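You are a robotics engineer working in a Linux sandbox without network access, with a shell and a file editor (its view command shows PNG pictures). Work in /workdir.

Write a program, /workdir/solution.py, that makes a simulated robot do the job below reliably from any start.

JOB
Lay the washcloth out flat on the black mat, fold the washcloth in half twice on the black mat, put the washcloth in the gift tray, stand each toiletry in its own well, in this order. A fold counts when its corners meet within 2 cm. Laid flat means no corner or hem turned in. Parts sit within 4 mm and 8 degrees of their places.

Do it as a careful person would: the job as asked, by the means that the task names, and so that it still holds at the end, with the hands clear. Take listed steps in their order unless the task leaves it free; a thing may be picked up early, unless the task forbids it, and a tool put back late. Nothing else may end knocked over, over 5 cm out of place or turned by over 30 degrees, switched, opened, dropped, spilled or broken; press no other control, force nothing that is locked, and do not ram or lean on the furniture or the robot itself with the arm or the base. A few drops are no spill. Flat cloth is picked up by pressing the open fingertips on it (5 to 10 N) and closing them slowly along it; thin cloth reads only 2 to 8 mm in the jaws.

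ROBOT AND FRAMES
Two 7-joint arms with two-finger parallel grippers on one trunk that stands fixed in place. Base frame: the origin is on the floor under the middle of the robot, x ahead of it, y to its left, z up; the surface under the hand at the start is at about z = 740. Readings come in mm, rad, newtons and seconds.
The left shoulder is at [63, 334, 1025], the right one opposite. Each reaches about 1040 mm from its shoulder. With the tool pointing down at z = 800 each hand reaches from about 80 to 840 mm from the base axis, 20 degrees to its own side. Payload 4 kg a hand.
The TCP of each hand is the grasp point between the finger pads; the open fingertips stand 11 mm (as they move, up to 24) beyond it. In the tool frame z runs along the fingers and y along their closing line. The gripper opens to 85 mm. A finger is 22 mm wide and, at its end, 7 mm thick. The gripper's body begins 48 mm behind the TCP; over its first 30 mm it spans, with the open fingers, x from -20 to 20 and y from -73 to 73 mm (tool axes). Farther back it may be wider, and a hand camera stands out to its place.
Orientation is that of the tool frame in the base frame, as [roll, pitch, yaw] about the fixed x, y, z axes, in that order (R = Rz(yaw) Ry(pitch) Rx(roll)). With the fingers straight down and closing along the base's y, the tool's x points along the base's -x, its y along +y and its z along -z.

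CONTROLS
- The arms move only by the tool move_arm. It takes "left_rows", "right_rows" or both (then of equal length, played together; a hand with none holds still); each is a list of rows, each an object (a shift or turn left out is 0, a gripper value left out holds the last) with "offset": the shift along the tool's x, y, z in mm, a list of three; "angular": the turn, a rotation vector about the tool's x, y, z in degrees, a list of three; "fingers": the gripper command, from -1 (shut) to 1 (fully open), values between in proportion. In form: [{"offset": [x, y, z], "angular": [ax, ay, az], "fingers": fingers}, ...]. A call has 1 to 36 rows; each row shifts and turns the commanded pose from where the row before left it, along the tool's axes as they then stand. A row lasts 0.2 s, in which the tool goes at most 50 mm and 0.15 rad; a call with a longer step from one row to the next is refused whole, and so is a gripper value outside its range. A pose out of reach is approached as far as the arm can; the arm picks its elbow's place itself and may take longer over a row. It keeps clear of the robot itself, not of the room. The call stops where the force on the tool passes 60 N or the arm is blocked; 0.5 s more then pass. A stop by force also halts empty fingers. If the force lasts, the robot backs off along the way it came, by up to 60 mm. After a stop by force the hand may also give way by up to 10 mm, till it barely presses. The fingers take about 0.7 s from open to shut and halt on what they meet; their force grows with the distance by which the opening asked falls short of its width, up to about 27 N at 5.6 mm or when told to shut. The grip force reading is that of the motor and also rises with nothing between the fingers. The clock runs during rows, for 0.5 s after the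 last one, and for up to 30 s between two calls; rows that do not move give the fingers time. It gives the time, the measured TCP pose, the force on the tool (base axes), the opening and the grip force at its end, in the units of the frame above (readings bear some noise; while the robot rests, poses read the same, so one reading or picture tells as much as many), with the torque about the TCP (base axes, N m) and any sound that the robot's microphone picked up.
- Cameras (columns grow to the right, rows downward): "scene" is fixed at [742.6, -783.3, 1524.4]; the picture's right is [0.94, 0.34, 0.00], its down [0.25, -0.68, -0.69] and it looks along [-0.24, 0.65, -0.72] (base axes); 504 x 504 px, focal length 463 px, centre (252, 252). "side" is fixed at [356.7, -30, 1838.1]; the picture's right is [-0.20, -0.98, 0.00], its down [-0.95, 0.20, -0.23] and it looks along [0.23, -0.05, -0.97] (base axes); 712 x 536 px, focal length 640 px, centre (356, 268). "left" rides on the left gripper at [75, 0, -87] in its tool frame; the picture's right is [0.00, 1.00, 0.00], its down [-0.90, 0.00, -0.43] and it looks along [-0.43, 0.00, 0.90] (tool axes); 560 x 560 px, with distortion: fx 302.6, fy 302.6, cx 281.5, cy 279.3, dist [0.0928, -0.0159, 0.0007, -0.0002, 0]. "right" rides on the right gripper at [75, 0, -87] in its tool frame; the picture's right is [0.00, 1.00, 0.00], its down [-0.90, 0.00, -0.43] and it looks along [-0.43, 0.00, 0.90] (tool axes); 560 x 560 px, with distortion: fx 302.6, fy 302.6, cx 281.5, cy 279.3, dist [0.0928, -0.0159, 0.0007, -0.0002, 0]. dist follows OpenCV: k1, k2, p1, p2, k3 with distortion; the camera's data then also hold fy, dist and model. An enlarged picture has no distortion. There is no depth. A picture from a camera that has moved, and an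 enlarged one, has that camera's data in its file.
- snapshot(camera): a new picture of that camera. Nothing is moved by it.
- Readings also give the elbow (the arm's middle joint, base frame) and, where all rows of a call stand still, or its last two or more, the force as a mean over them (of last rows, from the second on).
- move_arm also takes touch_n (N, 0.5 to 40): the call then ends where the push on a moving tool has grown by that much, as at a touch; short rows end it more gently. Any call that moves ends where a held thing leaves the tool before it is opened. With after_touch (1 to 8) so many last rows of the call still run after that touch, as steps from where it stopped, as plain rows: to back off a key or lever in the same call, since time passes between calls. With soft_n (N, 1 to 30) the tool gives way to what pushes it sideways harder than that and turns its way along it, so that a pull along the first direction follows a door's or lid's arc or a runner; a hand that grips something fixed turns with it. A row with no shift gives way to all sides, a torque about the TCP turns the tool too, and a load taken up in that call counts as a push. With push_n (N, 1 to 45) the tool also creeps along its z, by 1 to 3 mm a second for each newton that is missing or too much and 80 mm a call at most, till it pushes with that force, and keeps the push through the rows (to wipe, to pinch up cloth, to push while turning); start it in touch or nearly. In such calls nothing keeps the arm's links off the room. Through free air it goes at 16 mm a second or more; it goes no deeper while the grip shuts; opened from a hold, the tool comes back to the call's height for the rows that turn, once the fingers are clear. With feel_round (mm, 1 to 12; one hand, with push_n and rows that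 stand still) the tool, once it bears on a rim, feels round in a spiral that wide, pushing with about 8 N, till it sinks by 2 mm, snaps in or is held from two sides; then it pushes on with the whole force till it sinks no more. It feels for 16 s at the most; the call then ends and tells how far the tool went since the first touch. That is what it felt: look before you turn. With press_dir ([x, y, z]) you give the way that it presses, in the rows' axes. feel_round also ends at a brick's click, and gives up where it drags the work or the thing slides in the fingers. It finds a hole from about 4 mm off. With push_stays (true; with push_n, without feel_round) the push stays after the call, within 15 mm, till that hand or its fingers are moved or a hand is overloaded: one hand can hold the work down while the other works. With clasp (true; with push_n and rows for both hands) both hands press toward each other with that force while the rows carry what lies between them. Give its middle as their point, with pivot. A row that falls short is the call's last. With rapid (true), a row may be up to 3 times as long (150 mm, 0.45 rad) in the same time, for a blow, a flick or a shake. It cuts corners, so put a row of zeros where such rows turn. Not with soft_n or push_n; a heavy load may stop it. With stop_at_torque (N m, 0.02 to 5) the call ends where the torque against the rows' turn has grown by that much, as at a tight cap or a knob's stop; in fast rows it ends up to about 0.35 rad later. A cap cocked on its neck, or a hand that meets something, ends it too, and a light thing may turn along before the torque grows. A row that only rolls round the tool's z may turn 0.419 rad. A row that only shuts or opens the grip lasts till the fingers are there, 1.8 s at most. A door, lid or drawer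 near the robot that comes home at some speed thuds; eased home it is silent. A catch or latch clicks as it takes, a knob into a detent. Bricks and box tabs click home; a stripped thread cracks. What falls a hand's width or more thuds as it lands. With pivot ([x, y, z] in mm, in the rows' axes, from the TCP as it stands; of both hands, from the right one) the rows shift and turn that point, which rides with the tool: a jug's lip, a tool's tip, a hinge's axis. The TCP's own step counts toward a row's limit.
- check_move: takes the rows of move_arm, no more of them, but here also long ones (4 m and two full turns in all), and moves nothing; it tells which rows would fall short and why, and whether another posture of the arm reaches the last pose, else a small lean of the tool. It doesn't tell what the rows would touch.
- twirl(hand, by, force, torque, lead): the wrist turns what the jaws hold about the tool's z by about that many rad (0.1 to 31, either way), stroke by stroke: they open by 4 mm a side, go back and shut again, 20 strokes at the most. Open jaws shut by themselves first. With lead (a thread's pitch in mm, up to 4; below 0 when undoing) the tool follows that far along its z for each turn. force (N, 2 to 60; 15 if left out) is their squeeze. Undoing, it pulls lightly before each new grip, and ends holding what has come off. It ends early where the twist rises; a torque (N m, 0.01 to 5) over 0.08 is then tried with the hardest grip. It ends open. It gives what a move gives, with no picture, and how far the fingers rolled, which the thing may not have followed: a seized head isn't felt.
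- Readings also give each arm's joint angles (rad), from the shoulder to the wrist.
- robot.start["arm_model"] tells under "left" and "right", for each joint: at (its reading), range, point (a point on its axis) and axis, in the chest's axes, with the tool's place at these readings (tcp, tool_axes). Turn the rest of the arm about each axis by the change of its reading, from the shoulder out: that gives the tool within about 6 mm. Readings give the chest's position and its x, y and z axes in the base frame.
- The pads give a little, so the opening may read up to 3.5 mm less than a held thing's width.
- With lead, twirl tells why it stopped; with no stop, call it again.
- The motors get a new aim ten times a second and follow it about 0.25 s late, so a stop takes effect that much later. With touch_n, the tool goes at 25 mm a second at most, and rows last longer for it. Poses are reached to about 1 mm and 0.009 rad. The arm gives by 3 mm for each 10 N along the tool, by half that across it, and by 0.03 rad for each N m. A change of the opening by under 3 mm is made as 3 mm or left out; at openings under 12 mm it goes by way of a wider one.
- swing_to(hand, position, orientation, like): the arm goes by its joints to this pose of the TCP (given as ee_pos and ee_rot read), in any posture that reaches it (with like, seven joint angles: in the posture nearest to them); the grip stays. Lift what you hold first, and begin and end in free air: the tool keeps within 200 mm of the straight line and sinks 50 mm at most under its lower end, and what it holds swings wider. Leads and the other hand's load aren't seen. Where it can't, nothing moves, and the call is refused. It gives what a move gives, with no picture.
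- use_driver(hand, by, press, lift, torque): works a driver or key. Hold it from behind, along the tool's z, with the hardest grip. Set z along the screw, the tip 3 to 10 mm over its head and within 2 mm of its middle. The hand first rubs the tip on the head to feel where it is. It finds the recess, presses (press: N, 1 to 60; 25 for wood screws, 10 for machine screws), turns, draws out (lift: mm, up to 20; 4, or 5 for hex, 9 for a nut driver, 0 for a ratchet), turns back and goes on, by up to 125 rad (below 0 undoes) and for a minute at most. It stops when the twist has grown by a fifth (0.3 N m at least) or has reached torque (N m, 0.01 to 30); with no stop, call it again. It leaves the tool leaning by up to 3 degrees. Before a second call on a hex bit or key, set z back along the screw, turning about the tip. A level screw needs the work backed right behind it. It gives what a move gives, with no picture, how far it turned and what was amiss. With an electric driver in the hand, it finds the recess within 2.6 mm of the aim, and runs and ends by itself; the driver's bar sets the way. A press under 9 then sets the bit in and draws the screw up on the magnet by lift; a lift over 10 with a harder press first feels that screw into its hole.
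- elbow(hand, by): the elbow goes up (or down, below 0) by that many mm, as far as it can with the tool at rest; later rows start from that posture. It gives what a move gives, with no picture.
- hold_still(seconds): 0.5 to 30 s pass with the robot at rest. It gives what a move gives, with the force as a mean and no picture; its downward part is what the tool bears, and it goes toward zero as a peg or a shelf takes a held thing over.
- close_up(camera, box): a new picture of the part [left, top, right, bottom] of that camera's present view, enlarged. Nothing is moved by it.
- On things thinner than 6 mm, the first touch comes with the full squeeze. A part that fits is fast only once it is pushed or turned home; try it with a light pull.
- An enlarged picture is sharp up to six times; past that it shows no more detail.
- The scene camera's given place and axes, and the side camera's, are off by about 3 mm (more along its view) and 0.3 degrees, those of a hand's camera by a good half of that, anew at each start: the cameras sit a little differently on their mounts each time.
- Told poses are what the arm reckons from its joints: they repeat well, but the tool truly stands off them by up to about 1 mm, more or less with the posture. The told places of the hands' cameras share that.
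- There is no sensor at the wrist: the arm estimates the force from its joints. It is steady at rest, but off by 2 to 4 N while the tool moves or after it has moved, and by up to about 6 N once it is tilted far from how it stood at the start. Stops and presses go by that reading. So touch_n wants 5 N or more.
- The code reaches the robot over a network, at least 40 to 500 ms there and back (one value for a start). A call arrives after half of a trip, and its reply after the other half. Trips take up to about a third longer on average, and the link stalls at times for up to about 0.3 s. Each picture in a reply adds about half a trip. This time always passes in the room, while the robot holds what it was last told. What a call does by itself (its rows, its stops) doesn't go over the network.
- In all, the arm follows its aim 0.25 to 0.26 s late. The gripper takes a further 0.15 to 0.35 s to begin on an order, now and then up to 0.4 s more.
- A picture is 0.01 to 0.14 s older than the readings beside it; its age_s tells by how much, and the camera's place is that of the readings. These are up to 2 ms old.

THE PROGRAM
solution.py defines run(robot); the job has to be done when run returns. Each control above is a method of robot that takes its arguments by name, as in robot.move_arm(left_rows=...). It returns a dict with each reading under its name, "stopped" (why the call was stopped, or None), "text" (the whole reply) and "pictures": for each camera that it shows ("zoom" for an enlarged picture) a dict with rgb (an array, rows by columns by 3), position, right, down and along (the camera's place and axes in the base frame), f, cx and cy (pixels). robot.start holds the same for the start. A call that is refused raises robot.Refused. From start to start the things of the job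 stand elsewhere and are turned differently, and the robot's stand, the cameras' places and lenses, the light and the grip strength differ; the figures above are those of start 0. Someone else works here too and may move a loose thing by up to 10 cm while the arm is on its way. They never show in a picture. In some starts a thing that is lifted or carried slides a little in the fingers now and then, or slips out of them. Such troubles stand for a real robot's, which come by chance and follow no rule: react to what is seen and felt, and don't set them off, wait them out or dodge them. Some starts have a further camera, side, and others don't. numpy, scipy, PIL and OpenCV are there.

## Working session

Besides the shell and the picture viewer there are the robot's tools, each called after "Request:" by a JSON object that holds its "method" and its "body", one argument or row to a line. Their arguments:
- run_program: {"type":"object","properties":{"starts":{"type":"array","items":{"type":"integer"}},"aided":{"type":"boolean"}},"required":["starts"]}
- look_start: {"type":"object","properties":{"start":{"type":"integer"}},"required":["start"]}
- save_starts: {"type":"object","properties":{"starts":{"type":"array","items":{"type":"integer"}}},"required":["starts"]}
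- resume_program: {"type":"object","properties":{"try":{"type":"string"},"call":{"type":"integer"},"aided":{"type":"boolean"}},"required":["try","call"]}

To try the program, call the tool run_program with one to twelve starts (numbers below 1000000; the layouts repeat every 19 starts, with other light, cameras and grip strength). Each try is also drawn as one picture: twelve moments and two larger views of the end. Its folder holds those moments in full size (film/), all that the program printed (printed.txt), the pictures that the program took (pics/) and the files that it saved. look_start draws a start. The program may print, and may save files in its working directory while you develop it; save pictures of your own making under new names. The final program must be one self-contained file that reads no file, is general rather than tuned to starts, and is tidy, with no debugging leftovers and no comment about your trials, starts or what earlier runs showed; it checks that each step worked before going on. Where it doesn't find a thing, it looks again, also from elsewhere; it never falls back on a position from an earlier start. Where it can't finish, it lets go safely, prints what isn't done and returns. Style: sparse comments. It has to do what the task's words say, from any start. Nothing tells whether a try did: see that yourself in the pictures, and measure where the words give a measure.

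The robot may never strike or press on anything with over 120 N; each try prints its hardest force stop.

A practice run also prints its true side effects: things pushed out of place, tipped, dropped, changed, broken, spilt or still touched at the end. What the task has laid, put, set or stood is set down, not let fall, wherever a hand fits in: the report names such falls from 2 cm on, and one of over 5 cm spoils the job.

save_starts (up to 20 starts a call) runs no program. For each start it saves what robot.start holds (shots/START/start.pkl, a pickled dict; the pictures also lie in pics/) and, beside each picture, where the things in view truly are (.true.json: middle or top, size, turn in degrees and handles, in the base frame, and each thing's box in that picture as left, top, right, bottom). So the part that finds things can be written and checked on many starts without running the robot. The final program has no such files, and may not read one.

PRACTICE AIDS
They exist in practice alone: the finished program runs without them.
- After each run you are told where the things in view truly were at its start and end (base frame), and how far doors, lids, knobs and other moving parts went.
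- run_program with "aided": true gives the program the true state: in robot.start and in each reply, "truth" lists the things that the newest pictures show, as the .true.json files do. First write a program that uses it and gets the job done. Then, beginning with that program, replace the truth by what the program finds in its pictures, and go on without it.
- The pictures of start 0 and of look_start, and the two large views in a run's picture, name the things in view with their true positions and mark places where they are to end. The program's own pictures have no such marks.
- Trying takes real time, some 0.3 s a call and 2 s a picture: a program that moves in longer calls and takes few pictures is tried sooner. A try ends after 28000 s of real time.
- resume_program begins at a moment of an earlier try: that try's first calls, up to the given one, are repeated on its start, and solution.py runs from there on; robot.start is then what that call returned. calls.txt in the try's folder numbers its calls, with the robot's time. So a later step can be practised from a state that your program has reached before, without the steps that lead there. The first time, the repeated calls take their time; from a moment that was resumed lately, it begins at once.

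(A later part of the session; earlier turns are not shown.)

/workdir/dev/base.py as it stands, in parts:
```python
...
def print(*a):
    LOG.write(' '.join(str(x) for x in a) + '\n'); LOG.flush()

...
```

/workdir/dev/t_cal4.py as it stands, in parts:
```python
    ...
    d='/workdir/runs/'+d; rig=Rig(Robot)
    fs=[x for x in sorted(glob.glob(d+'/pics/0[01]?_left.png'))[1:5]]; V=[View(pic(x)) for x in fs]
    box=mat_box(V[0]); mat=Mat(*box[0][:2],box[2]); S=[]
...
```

Request:
{"method": "run_program", "body": {
  "starts": [300,301,302,303,304,305,306,307,308,309,310,311]
}}

```text
start 300: the program ran to its end; ended at 1437 s after 776 calls; force stops 0; side effects: none; picture: runs/039_start300/film.png
truly, at the start (base frame, mm): washcloth middle [514.0, 306.0, 764.0], its own corners [[512.0, 382.0, 748.0], [460.0, 298.0, 745.0], [538.0, 168.0, 745.0], [569.0, 381.0, 747.0]], 32% lying open; black mat top [501.0, 280.0, 742.0], turned -90.0 degrees; gift tray top [436.0, -40.0, 746.0], turned -90.0 degrees; toner bottle middle [561.0, -238.0, 785.0], turned -69.0 degrees; cream jar middle [398.0, -201.0, 760.0], turned -83.0 degrees; soap carton middle [474.0, -202.0, 765.0], turned 62.0 degrees; serum bottle middle [790.0, -124.0, 778.0], turned 140.0 degrees; balm stick middle [367.0, -278.0, 771.0], turned -120.0 degrees; gift tray middle [476.0, -40.0, 758.0], turned -90.0 degrees; purple colour pan middle [446.0, -370.0, 744.0], turned -103.0 degrees; pink colour pan middle [366.0, -370.0, 744.0], turned -96.0 degrees; leaflet middle [837.0, 132.0, 873.0], turned -90.0 degrees; gold grid middle [596.0, -355.0, 744.0], turned -87.0 degrees; blue colour pan middle [426.0, -435.0, 744.0], turned -103.0 degrees; cream colour pan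 middle [486.0, -435.0, 744.0], turned -81.0 degrees; brown colour pan middle [366.0, -435.0, 744.0], turned -93.0 degrees
truly, at the end (base frame, mm): washcloth middle [436.0, -38.0, 759.0], its own corners [[364.0, 26.0, 755.0], [368.0, 35.0, 764.0], [369.0, 15.0, 770.0], [370.0, 24.0, 749.0]], 27% lying open; black mat top [501.0, 280.0, 742.0], turned -90.0 degrees; gift tray top [435.0, -41.0, 746.0], turned -90.0 degrees; toner bottle middle [568.0, 38.0, 803.0], turned -69.0 degrees; cream jar middle [567.0, -11.0, 778.0], turned 132.0 degrees; soap carton middle [568.0, -56.0, 783.0], turned -90.0 degrees; serum bottle middle [567.0, -93.0, 796.0], turned -115.0 degrees; balm stick middle [567.0, -127.0, 789.0], turned -120.0 degrees; gift tray middle [475.0, -41.0, 758.0], turned -90.0 degrees; leaflet middle [839.0, 139.0, 873.0], turned -89.0 degrees; gold grid middle [596.0, -355.0, 744.0], turned -87.0 degrees
truly, parts that move: palette lid turns from 0 (shut) to 112 (open) degrees: 112 at the start, 112 to 112 on the way, 112 at the end

start 301: the program ran to its end; ended at 353 s after 225 calls; force stops 0; side effects: none; picture: runs/039_start301/film.png
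truly, at the start (base frame, mm): washcloth middle [538.0, 110.0, 765.0], its own corners [[527.0, 176.0, 747.0], [492.0, 84.0, 745.0], [613.0, -20.0, 745.0], [547.0, 189.0, 745.0]], 32% lying open; gift tray top [486.0, -190.0, 746.0], turned -90.0 degrees; toner bottle middle [771.0, -260.0, 785.0], turned -130.0 degrees; cream jar middle [495.0, -401.0, 760.0], turned 81.0 degrees; soap carton middle [386.0, -418.0, 765.0], turned 99.0 degrees; serum bottle middle [394.0, -328.0, 778.0], turned -29.0 degrees; balm stick middle [495.0, -324.0, 771.0], turned -157.0 degrees; pink colour pan middle [416.0, -520.0, 744.0], turned -96.0 degrees; leaflet middle [858.0, 12.0, 873.0], turned -100.0 degrees; purple colour pan middle [496.0, -520.0, 744.0], turned -103.0 degrees; gift tray middle [526.0, -190.0, 758.0], turned -90.0 degrees; blue colour pan middle [476.0, -585.0, 744.0], turned -103.0 degrees; brown colour pan middle [416.0, -585.0, 744.0], turned -93.0 degrees; cream colour pan middle [536.0, -585.0, 744.0], turned -81.0 degrees; gold grid middle [646.0, -505.0, 744.0], turned -87.0 degrees
truly, at the end (base frame, mm): washcloth middle [485.0, -183.0, 759.0], its own corners [[413.0, -118.0, 754.0], [416.0, -114.0, 761.0], [416.0, -128.0, 766.0], [419.0, -124.0, 749.0]], 26% lying open; black mat top [551.0, 130.0, 742.0], turned -90.0 degrees; gift tray top [486.0, -190.0, 746.0], turned -90.0 degrees; toner bottle middle [618.0, -110.0, 803.0], turned -85.0 degrees; cream jar middle [617.0, -159.0, 778.0], turned 81.0 degrees; soap carton middle [618.0, -204.0, 783.0], turned 90.0 degrees; serum bottle middle [617.0, -242.0, 796.0], turned -30.0 degrees; balm stick middle [617.0, -276.0, 789.0], turned -157.0 degrees; gift tray middle [526.0, -190.0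, 758.0], turned -90.0 degrees; leaflet middle [858.0, 12.0, 873.0], turned -100.0 degrees; gold grid middle [646.0, -505.0, 744.0], turned -87.0 degrees
truly, parts that move: palette lid turns from 0 (shut) to 112 (open) degrees: 112 at the start, 112 to 112 on the way, 112 at the end

start 302: the program ran to its end; ended at 403 s after 232 calls; force stops 0; side effects: none; picture: runs/039_start302/film.png
truly, at the start (base frame, mm): washcloth middle [471.0, 199.0, 765.0], its own corners [[484.0, 272.0, 747.0], [421.0, 198.0, 745.0], [475.0, 59.0, 745.0], [526.0, 265.0, 745.0]], 30% lying open; black mat top [451.0, 180.0, 742.0], turned -90.0 degrees; gift tray top [386.0, -140.0, 746.0], turned -90.0 degrees; toner bottle middle [611.0, -224.0, 785.0], turned 88.0 degrees; cream jar middle [655.0, -354.0, 760.0], turned -11.0 degrees; soap carton middle [311.0, -393.0, 765.0], turned 78.0 degrees; serum bottle middle [584.0, -332.0, 778.0], turned -8.0 degrees; balm stick middle [323.0, -301.0, 771.0], turned -100.0 degrees; gold grid middle [546.0, -455.0, 744.0], turned -87.0 degrees; gift tray middle [426.0, -140.0, 758.0], turned -90.0 degrees; leaflet middle [750.0, 51.0, 873.0], turned -95.0 degrees; purple colour pan middle [396.0, -470.0, 744.0], turned -103.0 degrees; cream colour pan middle [436.0, -535.0, 744.0], turned -81.0 degrees; pink colour pan middle [316.0, -470.0, 744.0], turned -96.0 degrees; blue colour pan middle [376.0, -535.0, 744.0], turned -103.0 degrees; palette lid middle [581.0, -670.0, 839.0], turned to 112.0 degrees (shut 0.0, open 112.0)
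truly, at the end (base frame, mm): washcloth middle [384.0, -141.0, 759.0], its own corners [[307.0, -93.0, 754.0], [308.0, -78.0, 758.0], [309.0, -88.0, 765.0], [315.0, -88.0, 749.0]], 26% lying open; black mat top [451.0, 180.0, 742.0], turned -90.0 degrees; gift tray top [387.0, -140.0, 746.0], turned -90.0 degrees; toner bottle middle [519.0, -61.0, 803.0], turned 133.0 degrees; cream jar middle [519.0, -110.0, 778.0], turned 49.0 degrees; soap carton middle [519.0, -154.0, 783.0], turned 90.0 degrees; serum bottle middle [518.0, -192.0, 796.0], turned -8.0 degrees; balm stick middle [519.0, -225.0, 789.0], turned 170.0 degrees; gift tray middle [427.0, -140.0, 758.0], turned -90.0 degrees; leaflet middle [750.0, 51.0, 873.0], turned -95.0 degrees; gold grid middle [546.0, -455.0, 744.0], turned -87.0 degrees
truly, parts that move: palette lid turns from 0 (shut) to 112 (open) degrees: 112 at the start, 112 to 112 on the way, 112 at the end

start 303: the program ran to its end; ended at 1968 s after 1064 calls; force stops 0; side effects: none; picture: runs/039_start303/film.png
truly, at the start (base frame, mm): washcloth middle [534.0, 263.0, 765.0], its own corners [[516.0, 331.0, 749.0], [484.0, 235.0, 745.0], [597.0, 136.0, 745.0], [567.0, 349.0, 747.0]], 32% lying open; black mat top [551.0, 230.0, 742.0], turned -90.0 degrees; gift tray top [486.0, -90.0, 746.0], turned -90.0 degrees; toner bottle middle [785.0, -234.0, 785.0], turned -65.0 degrees; cream jar middle [815.0, -311.0, 760.0], turned -129.0 degrees; soap carton middle [636.0, -281.0, 765.0], turned 126.0 degrees; serum bottle middle [537.0, -355.0, 778.0], turned 2.0 degrees; balm stick middle [394.0, -300.0, 771.0], turned -176.0 degrees; gift tray middle [526.0, -90.0, 758.0], turned -90.0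 degrees; brown colour pan middle [416.0, -485.0, 744.0], turned -93.0 degrees; pink colour pan middle [416.0, -420.0, 744.0], turned -96.0 degrees; blue colour pan middle [476.0, -485.0, 744.0], turned -103.0 degrees; leaflet middle [886.0, 172.0, 873.0], turned -82.0 degrees; purple colour pan middle [496.0, -420.0, 744.0], turned -103.0 degrees; cream colour pan middle [536.0, -485.0, 744.0], turned -81.0 degrees; palette case middle [572.0, -620.0, 754.0], turned -90.0 degrees
truly, at the end (base frame, mm): washcloth middle [487.0, -88.0, 759.0], its own corners [[421.0, -18.0, 762.0], [415.0, -31.0, 766.0], [415.0, -33.0, 751.0], [417.0, -29.0, 757.0]], 26% lying open; black mat top [551.0, 230.0, 742.0], turned -90.0 degrees; gift tray top [484.0, -90.0, 746.0], turned -90.0 degrees; toner bottle middle [615.0, -10.0, 803.0], turned -21.0 degrees; cream jar middle [617.0, -58.0, 778.0], turned -67.0 degrees; soap carton middle [616.0, -104.0, 783.0], turned 90.0 degrees; serum bottle middle [616.0, -141.0, 796.0], turned 1.0 degrees; balm stick middle [616.0, -175.0, 789.0], turned -176.0 degrees; gift tray middle [524.0, -90.0, 758.0], turned -90.0 degrees; leaflet middle [886.0, 172.0, 873.0], turned -82.0 degrees; gold grid middle [646.0, -405.0, 744.0], turned -87.0 degrees
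truly, parts that move: palette lid turns from 0 (shut) to 112 (open) degrees: 112 at the start, 112 to 112 on the way, 112 at the end

start 304: the program ran to its end; ended at 933 s after 538 calls; force stops 0; side effects: none; picture: runs/039_start304/film.png
truly, at the start (base frame, mm): washcloth middle [533.0, 50.0, 768.0], its own corners [[538.0, 115.0, 749.0], [492.0, 31.0, 745.0], [572.0, -81.0, 745.0], [579.0, 119.0, 745.0]], 29% lying open; black mat top [551.0, 80.0, 742.0], turned -90.0 degrees; gift tray top [486.0, -240.0, 746.0], turned -90.0 degrees; toner bottle middle [476.0, -466.0, 785.0], turned 88.0 degrees; cream jar middle [679.0, -408.0, 760.0], turned 4.0 degrees; soap carton middle [773.0, -455.0, 765.0], turned -64.0 degrees; serum bottle middle [480.0, -380.0, 778.0], turned -102.0 degrees; balm stick middle [389.0, -376.0, 771.0], turned -16.0 degrees; purple colour pan middle [496.0, -570.0, 744.0], turned -103.0 degrees; cream colour pan middle [536.0, -635.0, 744.0], turned -81.0 degrees; gold grid middle [646.0, -555.0, 744.0], turned -87.0 degrees; blue colour pan middle [476.0, -635.0, 744.0], turned -103.0 degrees; pink colour pan middle [416.0, -570.0, 744.0], turned -96.0 degrees; brown colour pan middle [416.0, -635.0, 744.0], turned -93.0 degrees; palette lid middle [681.0, -770.0, 839.0], turned to 112.0 degrees (shut 0.0, open 112.0); palette case middle [572.0, -770.0, 754.0], turned -90.0 degrees
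truly, at the end (base frame, mm): washcloth middle [489.0, -231.0, 759.0], its own corners [[416.0, -166.0, 756.0], [423.0, -171.0, 750.0], [420.0, -176.0, 770.0], [422.0, -160.0, 764.0]], 27% lying open; black mat top [551.0, 80.0, 742.0], turned -90.0 degrees; gift tray top [486.0, -240.0, 746.0], turned -90.0 degrees; toner bottle middle [618.0, -160.0, 803.0], turned 87.0 degrees; cream jar middle [618.0, -210.0, 778.0], turned 4.0 degrees; soap carton middle [617.0, -254.0, 783.0], turned -90.0 degrees; serum bottle middle [618.0, -292.0, 796.0], turned -102.0 degrees; balm stick middle [617.0, -325.0, 789.0], turned 122.0 degrees; gift tray middle [526.0, -240.0, 758.0], turned -90.0 degrees; leaflet middle [898.0, -168.0, 873.0], turned -88.0 degrees; gold grid middle [646.0, -555.0, 744.0], turned -87.0 degrees
truly, parts that move: palette lid turns from 0 (shut) to 112 (open) degrees: 112 at the start, 112 to 112 on the way, 112 at the end

start 305: the program ran to its end; ended at 391 s after 215 calls; force stops 0; side effects: none; picture: runs/039_start305/film.png
truly, at the start (base frame, mm): washcloth middle [576.0, 190.0, 766.0], its own corners [[586.0, 262.0, 747.0], [526.0, 189.0, 745.0], [583.0, 50.0, 745.0], [648.0, 262.0, 746.0]], 31% lying open; gift tray top [536.0, -140.0, 746.0], turned -90.0 degrees; toner bottle middle [617.0, -302.0, 785.0], turned 92.0 degrees; cream jar middle [513.0, -308.0, 760.0], turned -114.0 degrees; soap carton middle [725.0, -293.0, 765.0], turned 96.0 degrees; serum bottle middle [579.0, -400.0, 778.0], turned -59.0 degrees; balm stick middle [407.0, -239.0, 771.0], turned -130.0 degrees; pink colour pan middle [466.0, -470.0, 744.0], turned -96.0 degrees; purple colour pan middle [546.0, -470.0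, 744.0], turned -103.0 degrees; brown colour pan middle [466.0, -535.0, 744.0], turned -93.0 degrees; blue colour pan middle [526.0, -535.0, 744.0], turned -103.0 degrees; gift tray middle [576.0, -140.0, 758.0], turned -90.0 degrees; cream colour pan middle [586.0, -535.0, 744.0], turned -81.0 degrees; gold grid middle [696.0, -455.0, 744.0], turned -87.0 degrees
truly, at the end (base frame, mm): washcloth middle [535.0, -136.0, 760.0], its own corners [[463.0, -78.0, 754.0], [465.0, -66.0, 761.0], [463.0, -81.0, 765.0], [469.0, -79.0, 749.0]], 26% lying open; black mat top [601.0, 180.0, 742.0], turned -90.0 degrees; gift tray top [536.0, -140.0, 746.0], turned -90.0 degrees; toner bottle middle [668.0, -60.0, 803.0], turned 92.0 degrees; cream jar middle [668.0, -109.0, 778.0], turned -114.0 degrees; soap carton middle [668.0, -154.0, 783.0], turned 90.0 degrees; serum bottle middle [667.0, -191.0, 796.0], turned -59.0 degrees; balm stick middle [668.0, -225.0, 789.0], turned 139.0 degrees; gift tray middle [576.0, -140.0, 758.0], turned -90.0 degrees; leaflet middle [947.0, 67.0, 873.0], turned -87.0 degrees; gold grid middle [696.0, -455.0, 744.0], turned -87.0 degrees
truly, parts that move: palette lid turns from 0 (shut) to 112 (open) degrees: 112 at the start, 112 to 112 on the way, 112 at the end

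start 306: the program ran to its end; ended at 447 s after 245 calls; force stops 0; side effects: none; picture: runs/039_start306/film.png
truly, at the start (base frame, mm): washcloth middle [501.0, 269.0, 763.0], its own corners [[520.0, 338.0, 749.0], [444.0, 276.0, 745.0], [480.0, 128.0, 745.0], [575.0, 330.0, 746.0]], 33% lying open; black mat top [451.0, 230.0, 742.0], turned -90.0 degrees; gift tray top [386.0, -90.0, 746.0], turned -90.0 degrees; toner bottle middle [297.0, -328.0, 785.0], turned -130.0 degrees; cream jar middle [354.0, -260.0, 760.0], turned 64.0 degrees; soap carton middle [692.0, -146.0, 765.0], turned -69.0 degrees; serum bottle middle [442.0, -349.0, 778.0], turned 68.0 degrees; balm stick middle [410.0, -301.0, 771.0], turned 113.0 degrees; gift tray middle [426.0, -90.0, 758.0], turned -90.0 degrees; gold grid middle [546.0, -405.0, 744.0], turned -87.0 degrees; purple colour pan middle [396.0, -420.0, 744.0], turned -103.0 degrees; pink colour pan middle [316.0, -420.0, 744.0], turned -96.0 degrees; cream colour pan middle [436.0, -485.0, 744.0], turned -81.0 degrees; blue colour pan middle [376.0, -485.0, 744.0], turned -103.0 degrees; brown colour pan middle [316.0, -485.0, 744.0], turned -93.0 degrees; palette lid middle [581.0, -620.0, 839.0], turned to 112.0 degrees (shut 0.0, open 112.0)
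truly, at the end (base frame, mm): washcloth middle [389.0, -86.0, 760.0], its own corners [[321.0, -24.0, 749.0], [324.0, -19.0, 766.0], [322.0, -21.0, 760.0], [324.0, -23.0, 754.0]], 24% lying open; black mat top [451.0, 230.0, 742.0], turned -90.0 degrees; gift tray top [386.0, -90.0, 746.0], turned -90.0 degrees; toner bottle middle [518.0, -10.0, 803.0], turned 140.0 degrees; cream jar middle [519.0, -60.0, 778.0], turned 49.0 degrees; soap carton middle [518.0, -105.0, 783.0], turned 90.0 degrees; serum bottle middle [519.0, -142.0, 796.0], turned 68.0 degrees; balm stick middle [519.0, -175.0, 789.0], turned 114.0 degrees; gift tray middle [426.0, -90.0, 758.0], turned -90.0 degrees; leaflet middle [802.0, 196.0, 873.0], turned -94.0 degrees; gold grid middle [546.0, -405.0, 744.0], turned -87.0 degrees
truly, parts that move: palette lid turns from 0 (shut) to 112 (open) degrees: 112 at the start, 112 to 112 on the way, 112 at the end

start 307: the program ran to its end; ended at 437 s after 272 calls; force stops 0; side effects: none; picture: runs/039_start307/film.png
truly, at the start (base frame, mm): washcloth middle [501.0, 239.0, 765.0], its own corners [[497.0, 315.0, 748.0], [459.0, 228.0, 746.0], [568.0, 123.0, 745.0], [553.0, 322.0, 746.0]], 28% lying open; black mat top [451.0, 230.0, 742.0], turned -90.0 degrees; gift tray top [386.0, -90.0, 746.0], turned -90.0 degrees; toner bottle middle [650.0, -179.0, 785.0], turned -135.0 degrees; cream jar middle [343.0, -292.0, 760.0], turned -41.0 degrees; soap carton middle [671.0, -268.0, 765.0], turned -175.0 degrees; serum bottle middle [533.0, -269.0, 778.0], turned -79.0 degrees; balm stick middle [411.0, -309.0, 771.0], turned 94.0 degrees; gift tray middle [426.0, -90.0, 758.0], turned -90.0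 degrees; gold grid middle [546.0, -405.0, 744.0], turned -87.0 degrees; leaflet middle [775.0, 94.0, 873.0], turned -98.0 degrees; purple colour pan middle [396.0, -420.0, 744.0], turned -103.0 degrees; pink colour pan middle [316.0, -420.0, 744.0], turned -96.0 degrees; cream colour pan middle [436.0, -485.0, 744.0], turned -81.0 degrees; blue colour pan middle [376.0, -485.0, 744.0], turned -103.0 degrees; brown colour pan middle [316.0, -485.0, 744.0], turned -93.0 degrees
truly, at the end (base frame, mm): washcloth middle [387.0, -90.0, 759.0], its own corners [[313.0, -34.0, 754.0], [314.0, -29.0, 760.0], [310.0, -43.0, 766.0], [316.0, -32.0, 749.0]], 26% lying open; black mat top [451.0, 230.0, 742.0], turned -90.0 degrees; gift tray top [386.0, -90.0, 746.0], turned -90.0 degrees; toner bottle middle [517.0, -10.0, 803.0], turned -29.0 degrees; cream jar middle [518.0, -59.0, 778.0], turned -131.0 degrees; soap carton middle [518.0, -104.0, 783.0], turned 90.0 degrees; serum bottle middle [517.0, -141.0, 796.0], turned -79.0 degrees; balm stick middle [518.0, -175.0, 789.0], turned -23.0 degrees; gift tray middle [426.0, -90.0, 758.0], turned -90.0 degrees; leaflet middle [775.0, 94.0, 873.0], turned -98.0 degrees; gold grid middle [546.0, -405.0, 744.0], turned -87.0 degrees
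truly, parts that move: palette lid turns from 0 (shut) to 112 (open) degrees: 112 at the start, 112 to 112 on the way, 112 at the end

start 308: the program ran to its end; ended at 365 s after 230 calls; force stops 0; side effects: none; picture: runs/039_start308/film.png
truly, at the start (base frame, mm): washcloth middle [543.0, 119.0, 767.0], its own corners [[548.0, 187.0, 748.0], [500.0, 107.0, 745.0], [576.0, -11.0, 745.0], [590.0, 196.0, 746.0]], 29% lying open; black mat top [601.0, 130.0, 742.0], turned -90.0 degrees; gift tray top [536.0, -190.0, 746.0], turned -90.0 degrees; toner bottle middle [692.0, -367.0, 785.0], turned 46.0 degrees; cream jar middle [582.0, -338.0, 760.0], turned 86.0 degrees; soap carton middle [812.0, -321.0, 765.0], turned 13.0 degrees; serum bottle middle [587.0, -419.0, 778.0], turned 28.0 degrees; balm stick middle [502.0, -416.0, 771.0], turned 26.0 degrees; pink colour pan middle [466.0, -520.0, 744.0], turned -96.0 degrees; purple colour pan middle [546.0, -520.0, 744.0], turned -103.0 degrees; gift tray middle [576.0, -190.0, 758.0], turned -90.0 degrees; blue colour pan middle [526.0, -585.0, 744.0], turned -103.0 degrees; brown colour pan middle [466.0, -585.0, 744.0], turned -93.0 degrees; cream colour pan middle [586.0, -585.0, 744.0], turned -81.0 degrees; gold grid middle [696.0, -505.0, 744.0], turned -87.0 degrees; leaflet middle [918.0, -21.0, 873.0], turned -92.0 degrees
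truly, at the end (base frame, mm): washcloth middle [536.0, -191.0, 759.0], its own corners [[459.0, -131.0, 754.0], [466.0, -126.0, 763.0], [463.0, -143.0, 765.0], [468.0, -130.0, 749.0]], 27% lying open; black mat top [601.0, 130.0, 742.0], turned -90.0 degrees; gift tray top [536.0, -190.0, 746.0], turned -90.0 degrees; toner bottle middle [668.0, -110.0, 803.0], turned 46.0 degrees; cream jar middle [668.0, -159.0, 778.0], turned 86.0 degrees; soap carton middle [668.0, -205.0, 783.0], turned -90.0 degrees; serum bottle middle [668.0, -241.0, 796.0], turned 28.0 degrees; balm stick middle [667.0, -275.0, 789.0], turned 26.0 degrees; gift tray middle [576.0, -190.0, 758.0], turned -90.0 degrees; leaflet middle [918.0, -21.0, 873.0], turned -92.0 degrees; gold grid middle [696.0, -505.0, 744.0], turned -87.0 degrees
truly, parts that move: palette lid turns from 0 (shut) to 112 (open) degrees: 112 at the start, 112 to 112 on the way, 112 at the end

start 309: the program ran to its end; ended at 720 s after 365 calls; force stops 0; side effects: none; picture: runs/039_start309/film.png
truly, at the start (base frame, mm): washcloth middle [518.0, 142.0, 765.0], its own corners [[485.0, 211.0, 746.0], [474.0, 114.0, 745.0], [591.0, 26.0, 745.0], [545.0, 230.0, 745.0]], 31% lying open; black mat top [501.0, 130.0, 742.0], turned -90.0 degrees; gift tray top [436.0, -190.0, 746.0], turned -90.0 degrees; toner bottle middle [685.0, -280.0, 785.0], turned -20.0 degrees; cream jar middle [513.0, -350.0, 760.0], turned -135.0 degrees; soap carton middle [614.0, -343.0, 765.0], turned -57.0 degrees; serum bottle middle [420.0, -334.0, 778.0], turned 65.0 degrees; balm stick middle [558.0, -408.0, 771.0], turned 38.0 degrees; leaflet middle [811.0, 56.0, 873.0], turned -88.0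 degrees; gold grid middle [596.0, -505.0, 744.0], turned -87.0 degrees; purple colour pan middle [446.0, -520.0, 744.0], turned -103.0 degrees; gift tray middle [476.0, -190.0, 758.0], turned -90.0 degrees; pink colour pan middle [366.0, -520.0, 744.0], turned -96.0 degrees; cream colour pan middle [486.0, -585.0, 744.0], turned -81.0 degrees; blue colour pan middle [426.0, -585.0, 744.0], turned -103.0 degrees; brown colour pan middle [366.0, -585.0, 744.0], turned -93.0 degrees
truly, at the end (base frame, mm): washcloth middle [436.0, -184.0, 759.0], its own corners [[371.0, -116.0, 760.0], [364.0, -120.0, 755.0], [367.0, -124.0, 749.0], [368.0, -128.0, 766.0]], 26% lying open; black mat top [501.0, 130.0, 742.0], turned -90.0 degrees; gift tray top [436.0, -190.0, 746.0], turned -90.0 degrees; toner bottle middle [568.0, -110.0, 803.0], turned 25.0 degrees; cream jar middle [568.0, -159.0, 778.0], turned -134.0 degrees; soap carton middle [568.0, -204.0, 783.0], turned -90.0 degrees; serum bottle middle [568.0, -241.0, 796.0], turned 65.0 degrees; balm stick middle [568.0, -276.0, 789.0], turned 39.0 degrees; gift tray middle [476.0, -190.0, 758.0], turned -90.0 degrees; leaflet middle [811.0, 56.0, 873.0], turned -88.0 degrees; gold grid middle [596.0, -505.0, 744.0], turned -87.0 degrees
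truly, parts that move: palette lid turns from 0 (shut) to 112 (open) degrees: 112 at the start, 112 to 112 on the way, 112 at the end

start 310: the program ran to its end; ended at 645 s after 391 calls; force stops 0; side effects: none; picture: runs/039_start310/film.png
truly, at the start (base frame, mm): washcloth middle [517.0, 175.0, 765.0], its own corners [[487.0, 243.0, 748.0], [474.0, 145.0, 745.0], [593.0, 60.0, 745.0], [543.0, 271.0, 745.0]], 31% lying open; black mat top [551.0, 180.0, 742.0], turned -90.0 degrees; gift tray top [486.0, -140.0, 746.0], turned -90.0 degrees; toner bottle middle [581.0, -292.0, 785.0], turned -157.0 degrees; cream jar middle [390.0, -376.0, 760.0], turned -79.0 degrees; soap carton middle [516.0, -365.0, 765.0], turned 160.0 degrees; serum bottle middle [731.0, -243.0, 778.0], turned 65.0 degrees; balm stick middle [736.0, -365.0, 771.0], turned 5.0 degrees; gift tray middle [526.0, -140.0, 758.0], turned -90.0 degrees; pink colour pan middle [416.0, -470.0, 744.0], turned -96.0 degrees; purple colour pan middle [496.0, -470.0, 744.0], turned -103.0 degrees
truly, at the end (base frame, mm): washcloth middle [487.0, -132.0, 759.0], its own corners [[418.0, -77.0, 770.0], [419.0, -62.0, 760.0], [414.0, -67.0, 755.0], [423.0, -73.0, 749.0]], 27% lying open; black mat top [551.0, 180.0, 742.0], turned -90.0 degrees; gift tray top [486.0, -140.0, 746.0], turned -90.0 degrees; toner bottle middle [619.0, -61.0, 803.0], turned -156.0 degrees; cream jar middle [618.0, -109.0, 778.0], turned -122.0 degrees; soap carton middle [618.0, -154.0, 783.0], turned 90.0 degrees; serum bottle middle [618.0, -192.0, 796.0], turned 110.0 degrees; balm stick middle [617.0, -225.0, 789.0], turned 65.0 degrees; gift tray middle [526.0, -140.0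, 758.0], turned -90.0 degrees; leaflet middle [900.0, 45.0, 873.0], turned -86.0 degrees; gold grid middle [646.0, -455.0, 744.0], turned -87.0 degrees
truly, parts that move: palette lid turns from 0 (shut) to 112 (open) degrees: 112 at the start, 112 to 112 on the way, 112 at the end

start 311: the program ran to its end; ended at 477 s after 287 calls; force stops 0; side effects: none; picture: runs/039_start311/film.png
truly, at the start (base frame, mm): washcloth middle [492.0, 203.0, 764.0], its own corners [[474.0, 267.0, 748.0], [444.0, 173.0, 745.0], [570.0, 78.0, 745.0], [498.0, 285.0, 745.0]], 32% lying open; black mat top [451.0, 230.0, 742.0], turned -90.0 degrees; gift tray top [386.0, -90.0, 746.0], turned -90.0 degrees; toner bottle middle [282.0, -262.0, 785.0], turned 91.0 degrees; cream jar middle [346.0, -250.0, 760.0], turned -7.0 degrees; soap carton middle [670.0, -317.0, 765.0], turned 141.0 degrees; serum bottle middle [448.0, -238.0, 778.0], turned 36.0 degrees; balm stick middle [493.0, -302.0, 771.0], turned -54.0 degrees; gold grid middle [546.0, -405.0, 744.0], turned -87.0 degrees; purple colour pan middle [396.0, -420.0, 744.0], turned -103.0 degrees; gift tray middle [426.0, -90.0, 758.0], turned -90.0 degrees; leaflet middle [794.0, 164.0, 873.0], turned -86.0 degrees; pink colour pan middle [316.0, -420.0, 744.0], turned -96.0 degrees; cream colour pan middle [436.0, -485.0, 744.0], turned -81.0 degrees; blue colour pan middle [376.0, -485.0, 744.0], turned -103.0 degrees; brown colour pan middle [316.0, -485.0, 744.0], turned -93.0 degrees
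truly, at the end (base frame, mm): washcloth middle [386.0, -89.0, 759.0], its own corners [[308.0, -32.0, 754.0], [314.0, -28.0, 762.0], [310.0, -42.0, 766.0], [315.0, -30.0, 749.0]], 26% lying open; black mat top [451.0, 230.0, 742.0], turned -90.0 degrees; gift tray top [386.0, -90.0, 746.0], turned -90.0 degrees; toner bottle middle [518.0, -11.0, 803.0], turned -14.0 degrees; cream jar middle [517.0, -60.0, 778.0], turned 81.0 degrees; soap carton middle [517.0, -104.0, 783.0], turned -90.0 degrees; serum bottle middle [518.0, -142.0, 796.0], turned 42.0 degrees; balm stick middle [517.0, -175.0, 789.0], turned -53.0 degrees; gift tray middle [426.0, -90.0, 758.0], turned -90.0 degrees; leaflet middle [794.0, 164.0, 873.0], turned -86.0 degrees; gold grid middle [546.0, -405.0, 744.0], turned -87.0 degrees
truly, parts that move: palette lid turns from 0 (shut) to 112 (open) degrees: 112 at the start, 112 to 112 on the way, 112 at the end
```

```bash
cd /workdir && python3 - <<'E'
import numpy as np
from scipy.spatial.distance import pdist
D={300:[[364.0, 26.0, 755.0], [368.0, 35.0, 764.0], [369.0, 15.0, 770.0], [370.0, 24.0, 749.0]],
301:[[413.0, -118.0, 754.0], [416.0, -114.0, 761.0], [416.0, -128.0, 766.0], [419.0, -124.0, 749.0]],
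302:[[307.0, -93.0, 754.0], [308.0, -78.0, 758.0], [309.0, -88.0, 765.0], [315.0, -88.0, 749.0]],
303:[[421.0, -18.0, 762.0], [415.0, -31.0, 766.0], [415.0, -33.0, 751.0], [417.0, -29.0, 757.0]],
304:[[416.0, -166.0, 756.0], [423.0, -171.0, 750.0], [420.0, -176.0, 770.0], [422.0, -160.0, 764.0]],
305:[[463.0, -78.0, 754.0], [465.0, -66.0, 761.0], [463.0, -81.0, 765.0], [469.0, -79.0, 749.0]],
306:[[321.0, -24.0, 749.0], [324.0, -19.0, 766.0], [322.0, -21.0, 760.0], [324.0, -23.0, 754.0]],
307:[[313.0, -34.0, 754.0], [314.0, -29.0, 760.0], [310.0, -43.0, 766.0], [316.0, -32.0, 749.0]],
308:[[459.0, -131.0, 754.0], [466.0, -126.0, 763.0], [463.0, -143.0, 765.0], [468.0, -130.0, 749.0]],
309:[[371.0, -116.0, 760.0], [364.0, -120.0, 755.0], [367.0, -124.0, 749.0], [368.0, -128.0, 766.0]],
310:[[418.0, -77.0, 770.0], [419.0, -62.0, 760.0], [414.0, -67.0, 755.0], [423.0, -73.0, 749.0]],
311:[[308.0, -32.0, 754.0], [314.0, -28.0, 762.0], [310.0, -42.0, 766.0], [315.0, -30.0, 749.0]]}
for k,c in D.items():
    c=np.array(c); print(k, round(pdist(c[:,:2]).max(),1), round(pdist(c).max(),1), np.round(pdist(c[:,:2]),0), np.round(pdist(c),0))
E
for s in 300 301 302 303 304 305 306 307 308 309 310 311; do echo "== $s: printed $(wc -c < runs/039_start$s/printed.txt) ; left pics: $(ls runs/039_start$s/pics/*_left.png | sed 's/.*\///; s/_left.png//' | tr '\n' ' ')"; cat runs/039_start$s/printed.txt; done; cat dev/mishap.py; head -30 runs/039_start303/calls.txt
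```

```text
300 20.0 22.9 [10. 12.  6. 20. 11.  9.] [13. 19.  9. 21. 19. 23.]
301 14.0 17.7 [ 5. 10.  8. 14. 10.  5.] [ 9. 16. 10. 15. 16. 18.]
302 15.0 17.1 [15.  5.  9. 10. 12.  6.] [16. 12. 11. 12. 15. 17.]
303 16.2 19.5 [14. 16. 12.  2.  3.  4.] [15. 20. 13. 15.  9.  7.]
304 16.1 20.8 [ 9. 11.  8.  6. 11. 16.] [10. 18. 12. 21. 18. 17.]
305 15.1 18.1 [12.  3.  6. 15. 14.  6.] [14. 11.  8. 16. 18. 17.]
306 5.8 18.0 [6. 3. 3. 3. 4. 3.] [18. 11.  6.  7. 13.  7.]
307 14.6 21.1 [ 5.  9.  4. 15.  4. 13.] [ 8. 15.  6. 16. 12. 21.]
308 17.3 21.2 [ 9. 13.  9. 17.  4. 14.] [12. 17. 10. 17. 15. 21.]
309 12.4 17.5 [ 8.  9. 12.  5.  9.  4.] [ 9. 14. 14.  8. 14. 17.]
310 15.0 22.0 [15. 11.  6.  7. 12. 11.] [18. 18. 22.  9. 16. 12.]
311 14.6 21.4 [ 7. 10.  7. 15.  2. 13.] [11. 16.  9. 15. 13. 21.]
== 300: printed 0 ; left pics: 000 002 004 007 009 012 216 353 509 663 
== 301: printed 0 ; left pics: 000 002 005 007 010 145 
== 302: printed 0 ; left pics: 000 002 005 007 010 153 
== 303: printed 0 ; left pics: 000 002 005 007 010 1021 196 469 650 
== 304: printed 0 ; left pics: 000 002 004 008 010 013 141 344 
== 305: printed 0 ; left pics: 000 002 005 007 010 135 
== 306: printed 0 ; left pics: 000 002 005 007 010 168 
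== 307: printed 0 ; left pics: 000 002 005 007 010 168 
== 308: printed 0 ; left pics: 000 002 005 007 010 150 
== 309: printed 0 ; left pics: 000 002 005 007 010 149 302 
== 310: printed 0 ; left pics: 000 002 005 007 010 145 319 
== 311: printed 0 ; left pics: 000 002 005 007 010 145 
import glob,os,re,sys
out=[]
for d in sys.argv[1:]:
    P=[p for p in sorted(glob.glob(d+'/pics/*.png'),key=lambda p:int(os.path.basename(p).split('_')[0])) if int(os.path.basename(p).split('_')[0])]
    last=[i for i,p in enumerate(P) if p.endswith('left.png')][-1]; P=P[last+1:]
    s=''.join(os.path.basename(p).split('_')[1][0] for p in P)
    for m in re.finditer('zr{5,}z',s): out+=[P[m.start()],P[m.start()+1],P[m.end()-2]]
print(*out)
1 3.5 s move_arm
2 3.6 s snapshot
3 8.8 s move_arm
4 8.9 s snapshot
5 11.8 s move_arm
6 11.9 s snapshot
7 14.8 s move_arm
8 14.9 s snapshot
9 17.6 s move_arm
10 20.2 s move_arm
11 20.5 s snapshot
12 23.1 s move_arm
13 23.2 s snapshot
14 26.1 s move_arm
15 26.2 s snapshot
16 29.2 s move_arm
17 29.3 s snapshot
18 30.3 s move_arm
19 33.1 s move_arm
20 33.2 s close_up
21 35.2 s move_arm
22 35.3 s close_up
23 37.4 s move_arm
24 39.7 s move_arm
25 39.8 s close_up
26 41.0 s move_arm
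27 43.2 s move_arm
28 44.6 s move_arm
29 47.8 s move_arm
30 49.3 s move_arm
```

View /workdir/runs/039_start300/film.png

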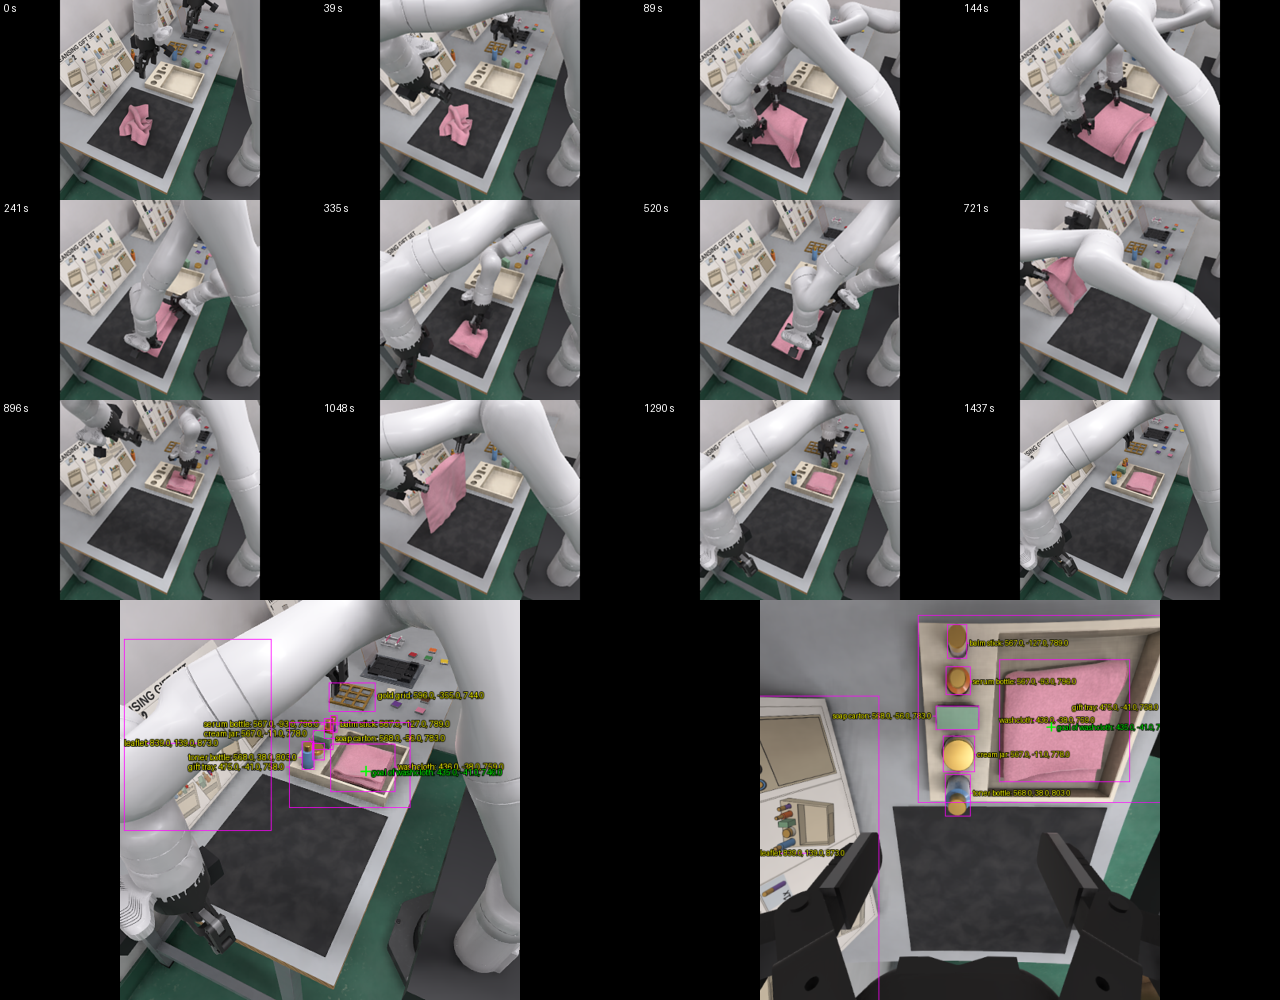

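View /workdir/runs/039_start303/film.png

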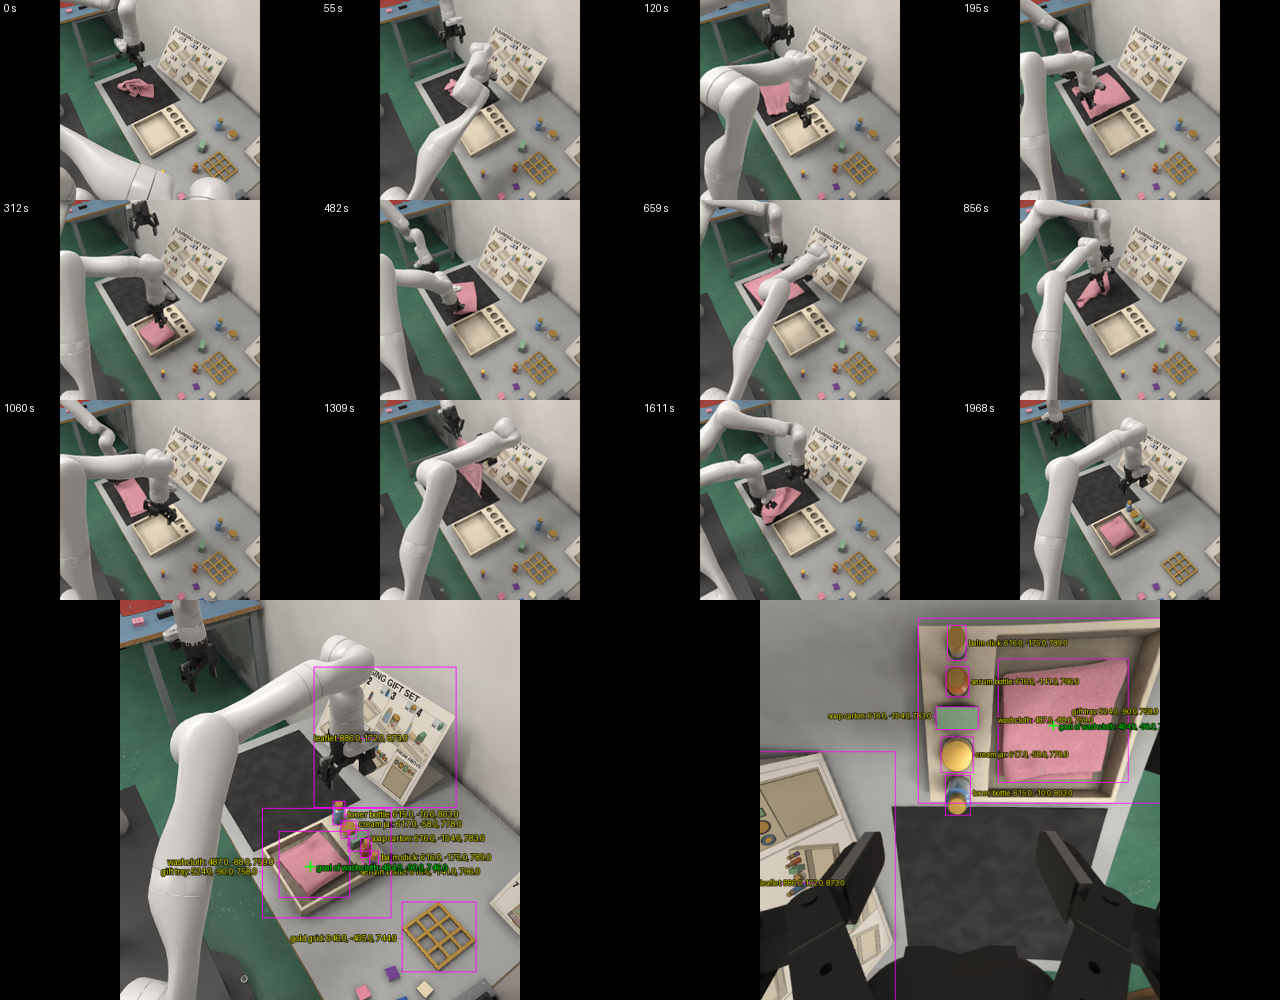

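```bash
cd /workdir && cat dev/tile.py; cat dev/pic.py; python3 - <<'E'
import glob,os
out=[]
for s in (300,303,304,309,310):
    P=sorted(glob.glob(f'runs/039_start{s}/pics/*.png'),key=lambda p:int(os.path.basename(p).split('_')[0]))
    for i,p in enumerate(P):
        if p.endswith('left.png') and int(os.path.basename(p).split('_')[0])>30:
            print(s,[os.path.basename(q) for q in P[i-5:i+4]])
E
```

```text
import sys,cv2,numpy as np,glob,os
# tile.py out cols size files...
out,cols,sz=sys.argv[1],int(sys.argv[2]),int(sys.argv[3])
ims=[]
for f in sys.argv[4:]:
    im=cv2.imread(f); k=sz/max(im.shape[:2]); im=cv2.resize(im,None,fx=k,fy=k,interpolation=cv2.INTER_AREA if k<1 else cv2.INTER_CUBIC)
    c=np.zeros((sz,sz,3),np.uint8); c[:im.shape[0],:im.shape[1]]=im[:sz,:sz]
    p=f.split('/'); lab=(p[1].split('_start')[-1]+':' if p[0]=='runs' else '')+os.path.basename(f)[:-4]
    cv2.putText(c,lab,(3,14),0,0.5,(0,0,0),3); cv2.putText(c,lab,(3,14),0,0.5,(0,255,255),1); ims.append(c)
while len(ims)%cols: ims.append(np.zeros((sz,sz,3),np.uint8))
cv2.imwrite(out,np.vstack([np.hstack(ims[i:i+cols]) for i in range(0,len(ims),cols)]))
# pic.py rundir call... -> picture files of those calls
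import sys,glob,os
d=sys.argv[1]; calls=[l.split() for l in open(d+'/calls.txt')]
shots=[int(c[0]) for c in calls if c[3] in('snapshot','close_up')]
pics=[p for p in sorted(glob.glob(d+'/pics/*.png'),key=lambda p:int(os.path.basename(p).split('_')[0])) if int(os.path.basename(p).split('_')[0])]
for a in sys.argv[2:]:
    lo,hi=(a.split('-')*2)[:2]
    print(*[p for s,p in zip(shots[-len(pics):],pics) if int(lo)<=s<=int(hi)])
300 ['186_zoom.png', '200_zoom.png', '202_zoom.png', '205_right.png', '207_zoom.png', '216_left.png', '223_zoom.png', '225_zoom.png', '227_zoom.png']
300 ['331_zoom.png', '337_zoom.png', '339_zoom.png', '342_right.png', '344_zoom.png', '353_left.png', '359_zoom.png', '361_zoom.png', '364_zoom.png']
300 ['481_zoom.png', '494_zoom.png', '496_zoom.png', '499_right.png', '501_zoom.png', '509_left.png', '516_zoom.png', '518_zoom.png', '520_zoom.png']
300 ['641_zoom.png', '647_zoom.png', '649_zoom.png', '653_right.png', '655_zoom.png', '663_left.png', '669_zoom.png', '671_zoom.png', '673_right.png']
303 ['167_zoom.png', '179_zoom.png', '181_zoom.png', '185_right.png', '187_zoom.png', '196_left.png', '203_zoom.png', '205_zoom.png', '207_zoom.png']
303 ['446_zoom.png', '452_zoom.png', '454_zoom.png', '457_right.png', '459_zoom.png', '469_left.png', '475_zoom.png', '477_zoom.png', '479_zoom.png']
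303 ['623_zoom.png', '634_zoom.png', '636_zoom.png', '639_right.png', '641_zoom.png', '650_left.png', '656_zoom.png', '658_zoom.png', '660_zoom.png']
303 ['1000_zoom.png', '1006_zoom.png', '1008_zoom.png', '1011_right.png', '1013_zoom.png', '1021_left.png', '1027_zoom.png', '1029_zoom.png', '1031_right.png']
304 ['116_zoom.png', '123_zoom.png', '125_zoom.png', '129_right.png', '131_zoom.png', '141_left.png', '148_zoom.png', '150_zoom.png', '152_zoom.png']
304 ['322_zoom.png', '328_zoom.png', '330_zoom.png', '333_right.png', '335_zoom.png', '344_left.png', '350_zoom.png', '352_zoom.png', '354_right.png']
309 ['123_zoom.png', '130_zoom.png', '132_zoom.png', '135_right.png', '138_zoom.png', '149_left.png', '155_zoom.png', '158_zoom.png', '160_zoom.png']
309 ['274_zoom.png', '286_zoom.png', '288_zoom.png', '291_right.png', '293_zoom.png', '302_left.png', '308_zoom.png', '311_zoom.png', '313_right.png']
310 ['119_zoom.png', '126_zoom.png', '128_zoom.png', '132_right.png', '134_zoom.png', '145_left.png', '152_zoom.png', '154_zoom.png', '156_zoom.png']
310 ['296_zoom.png', '303_zoom.png', '305_zoom.png', '308_right.png', '310_zoom.png', '319_left.png', '325_zoom.png', '327_zoom.png', '329_right.png']
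```

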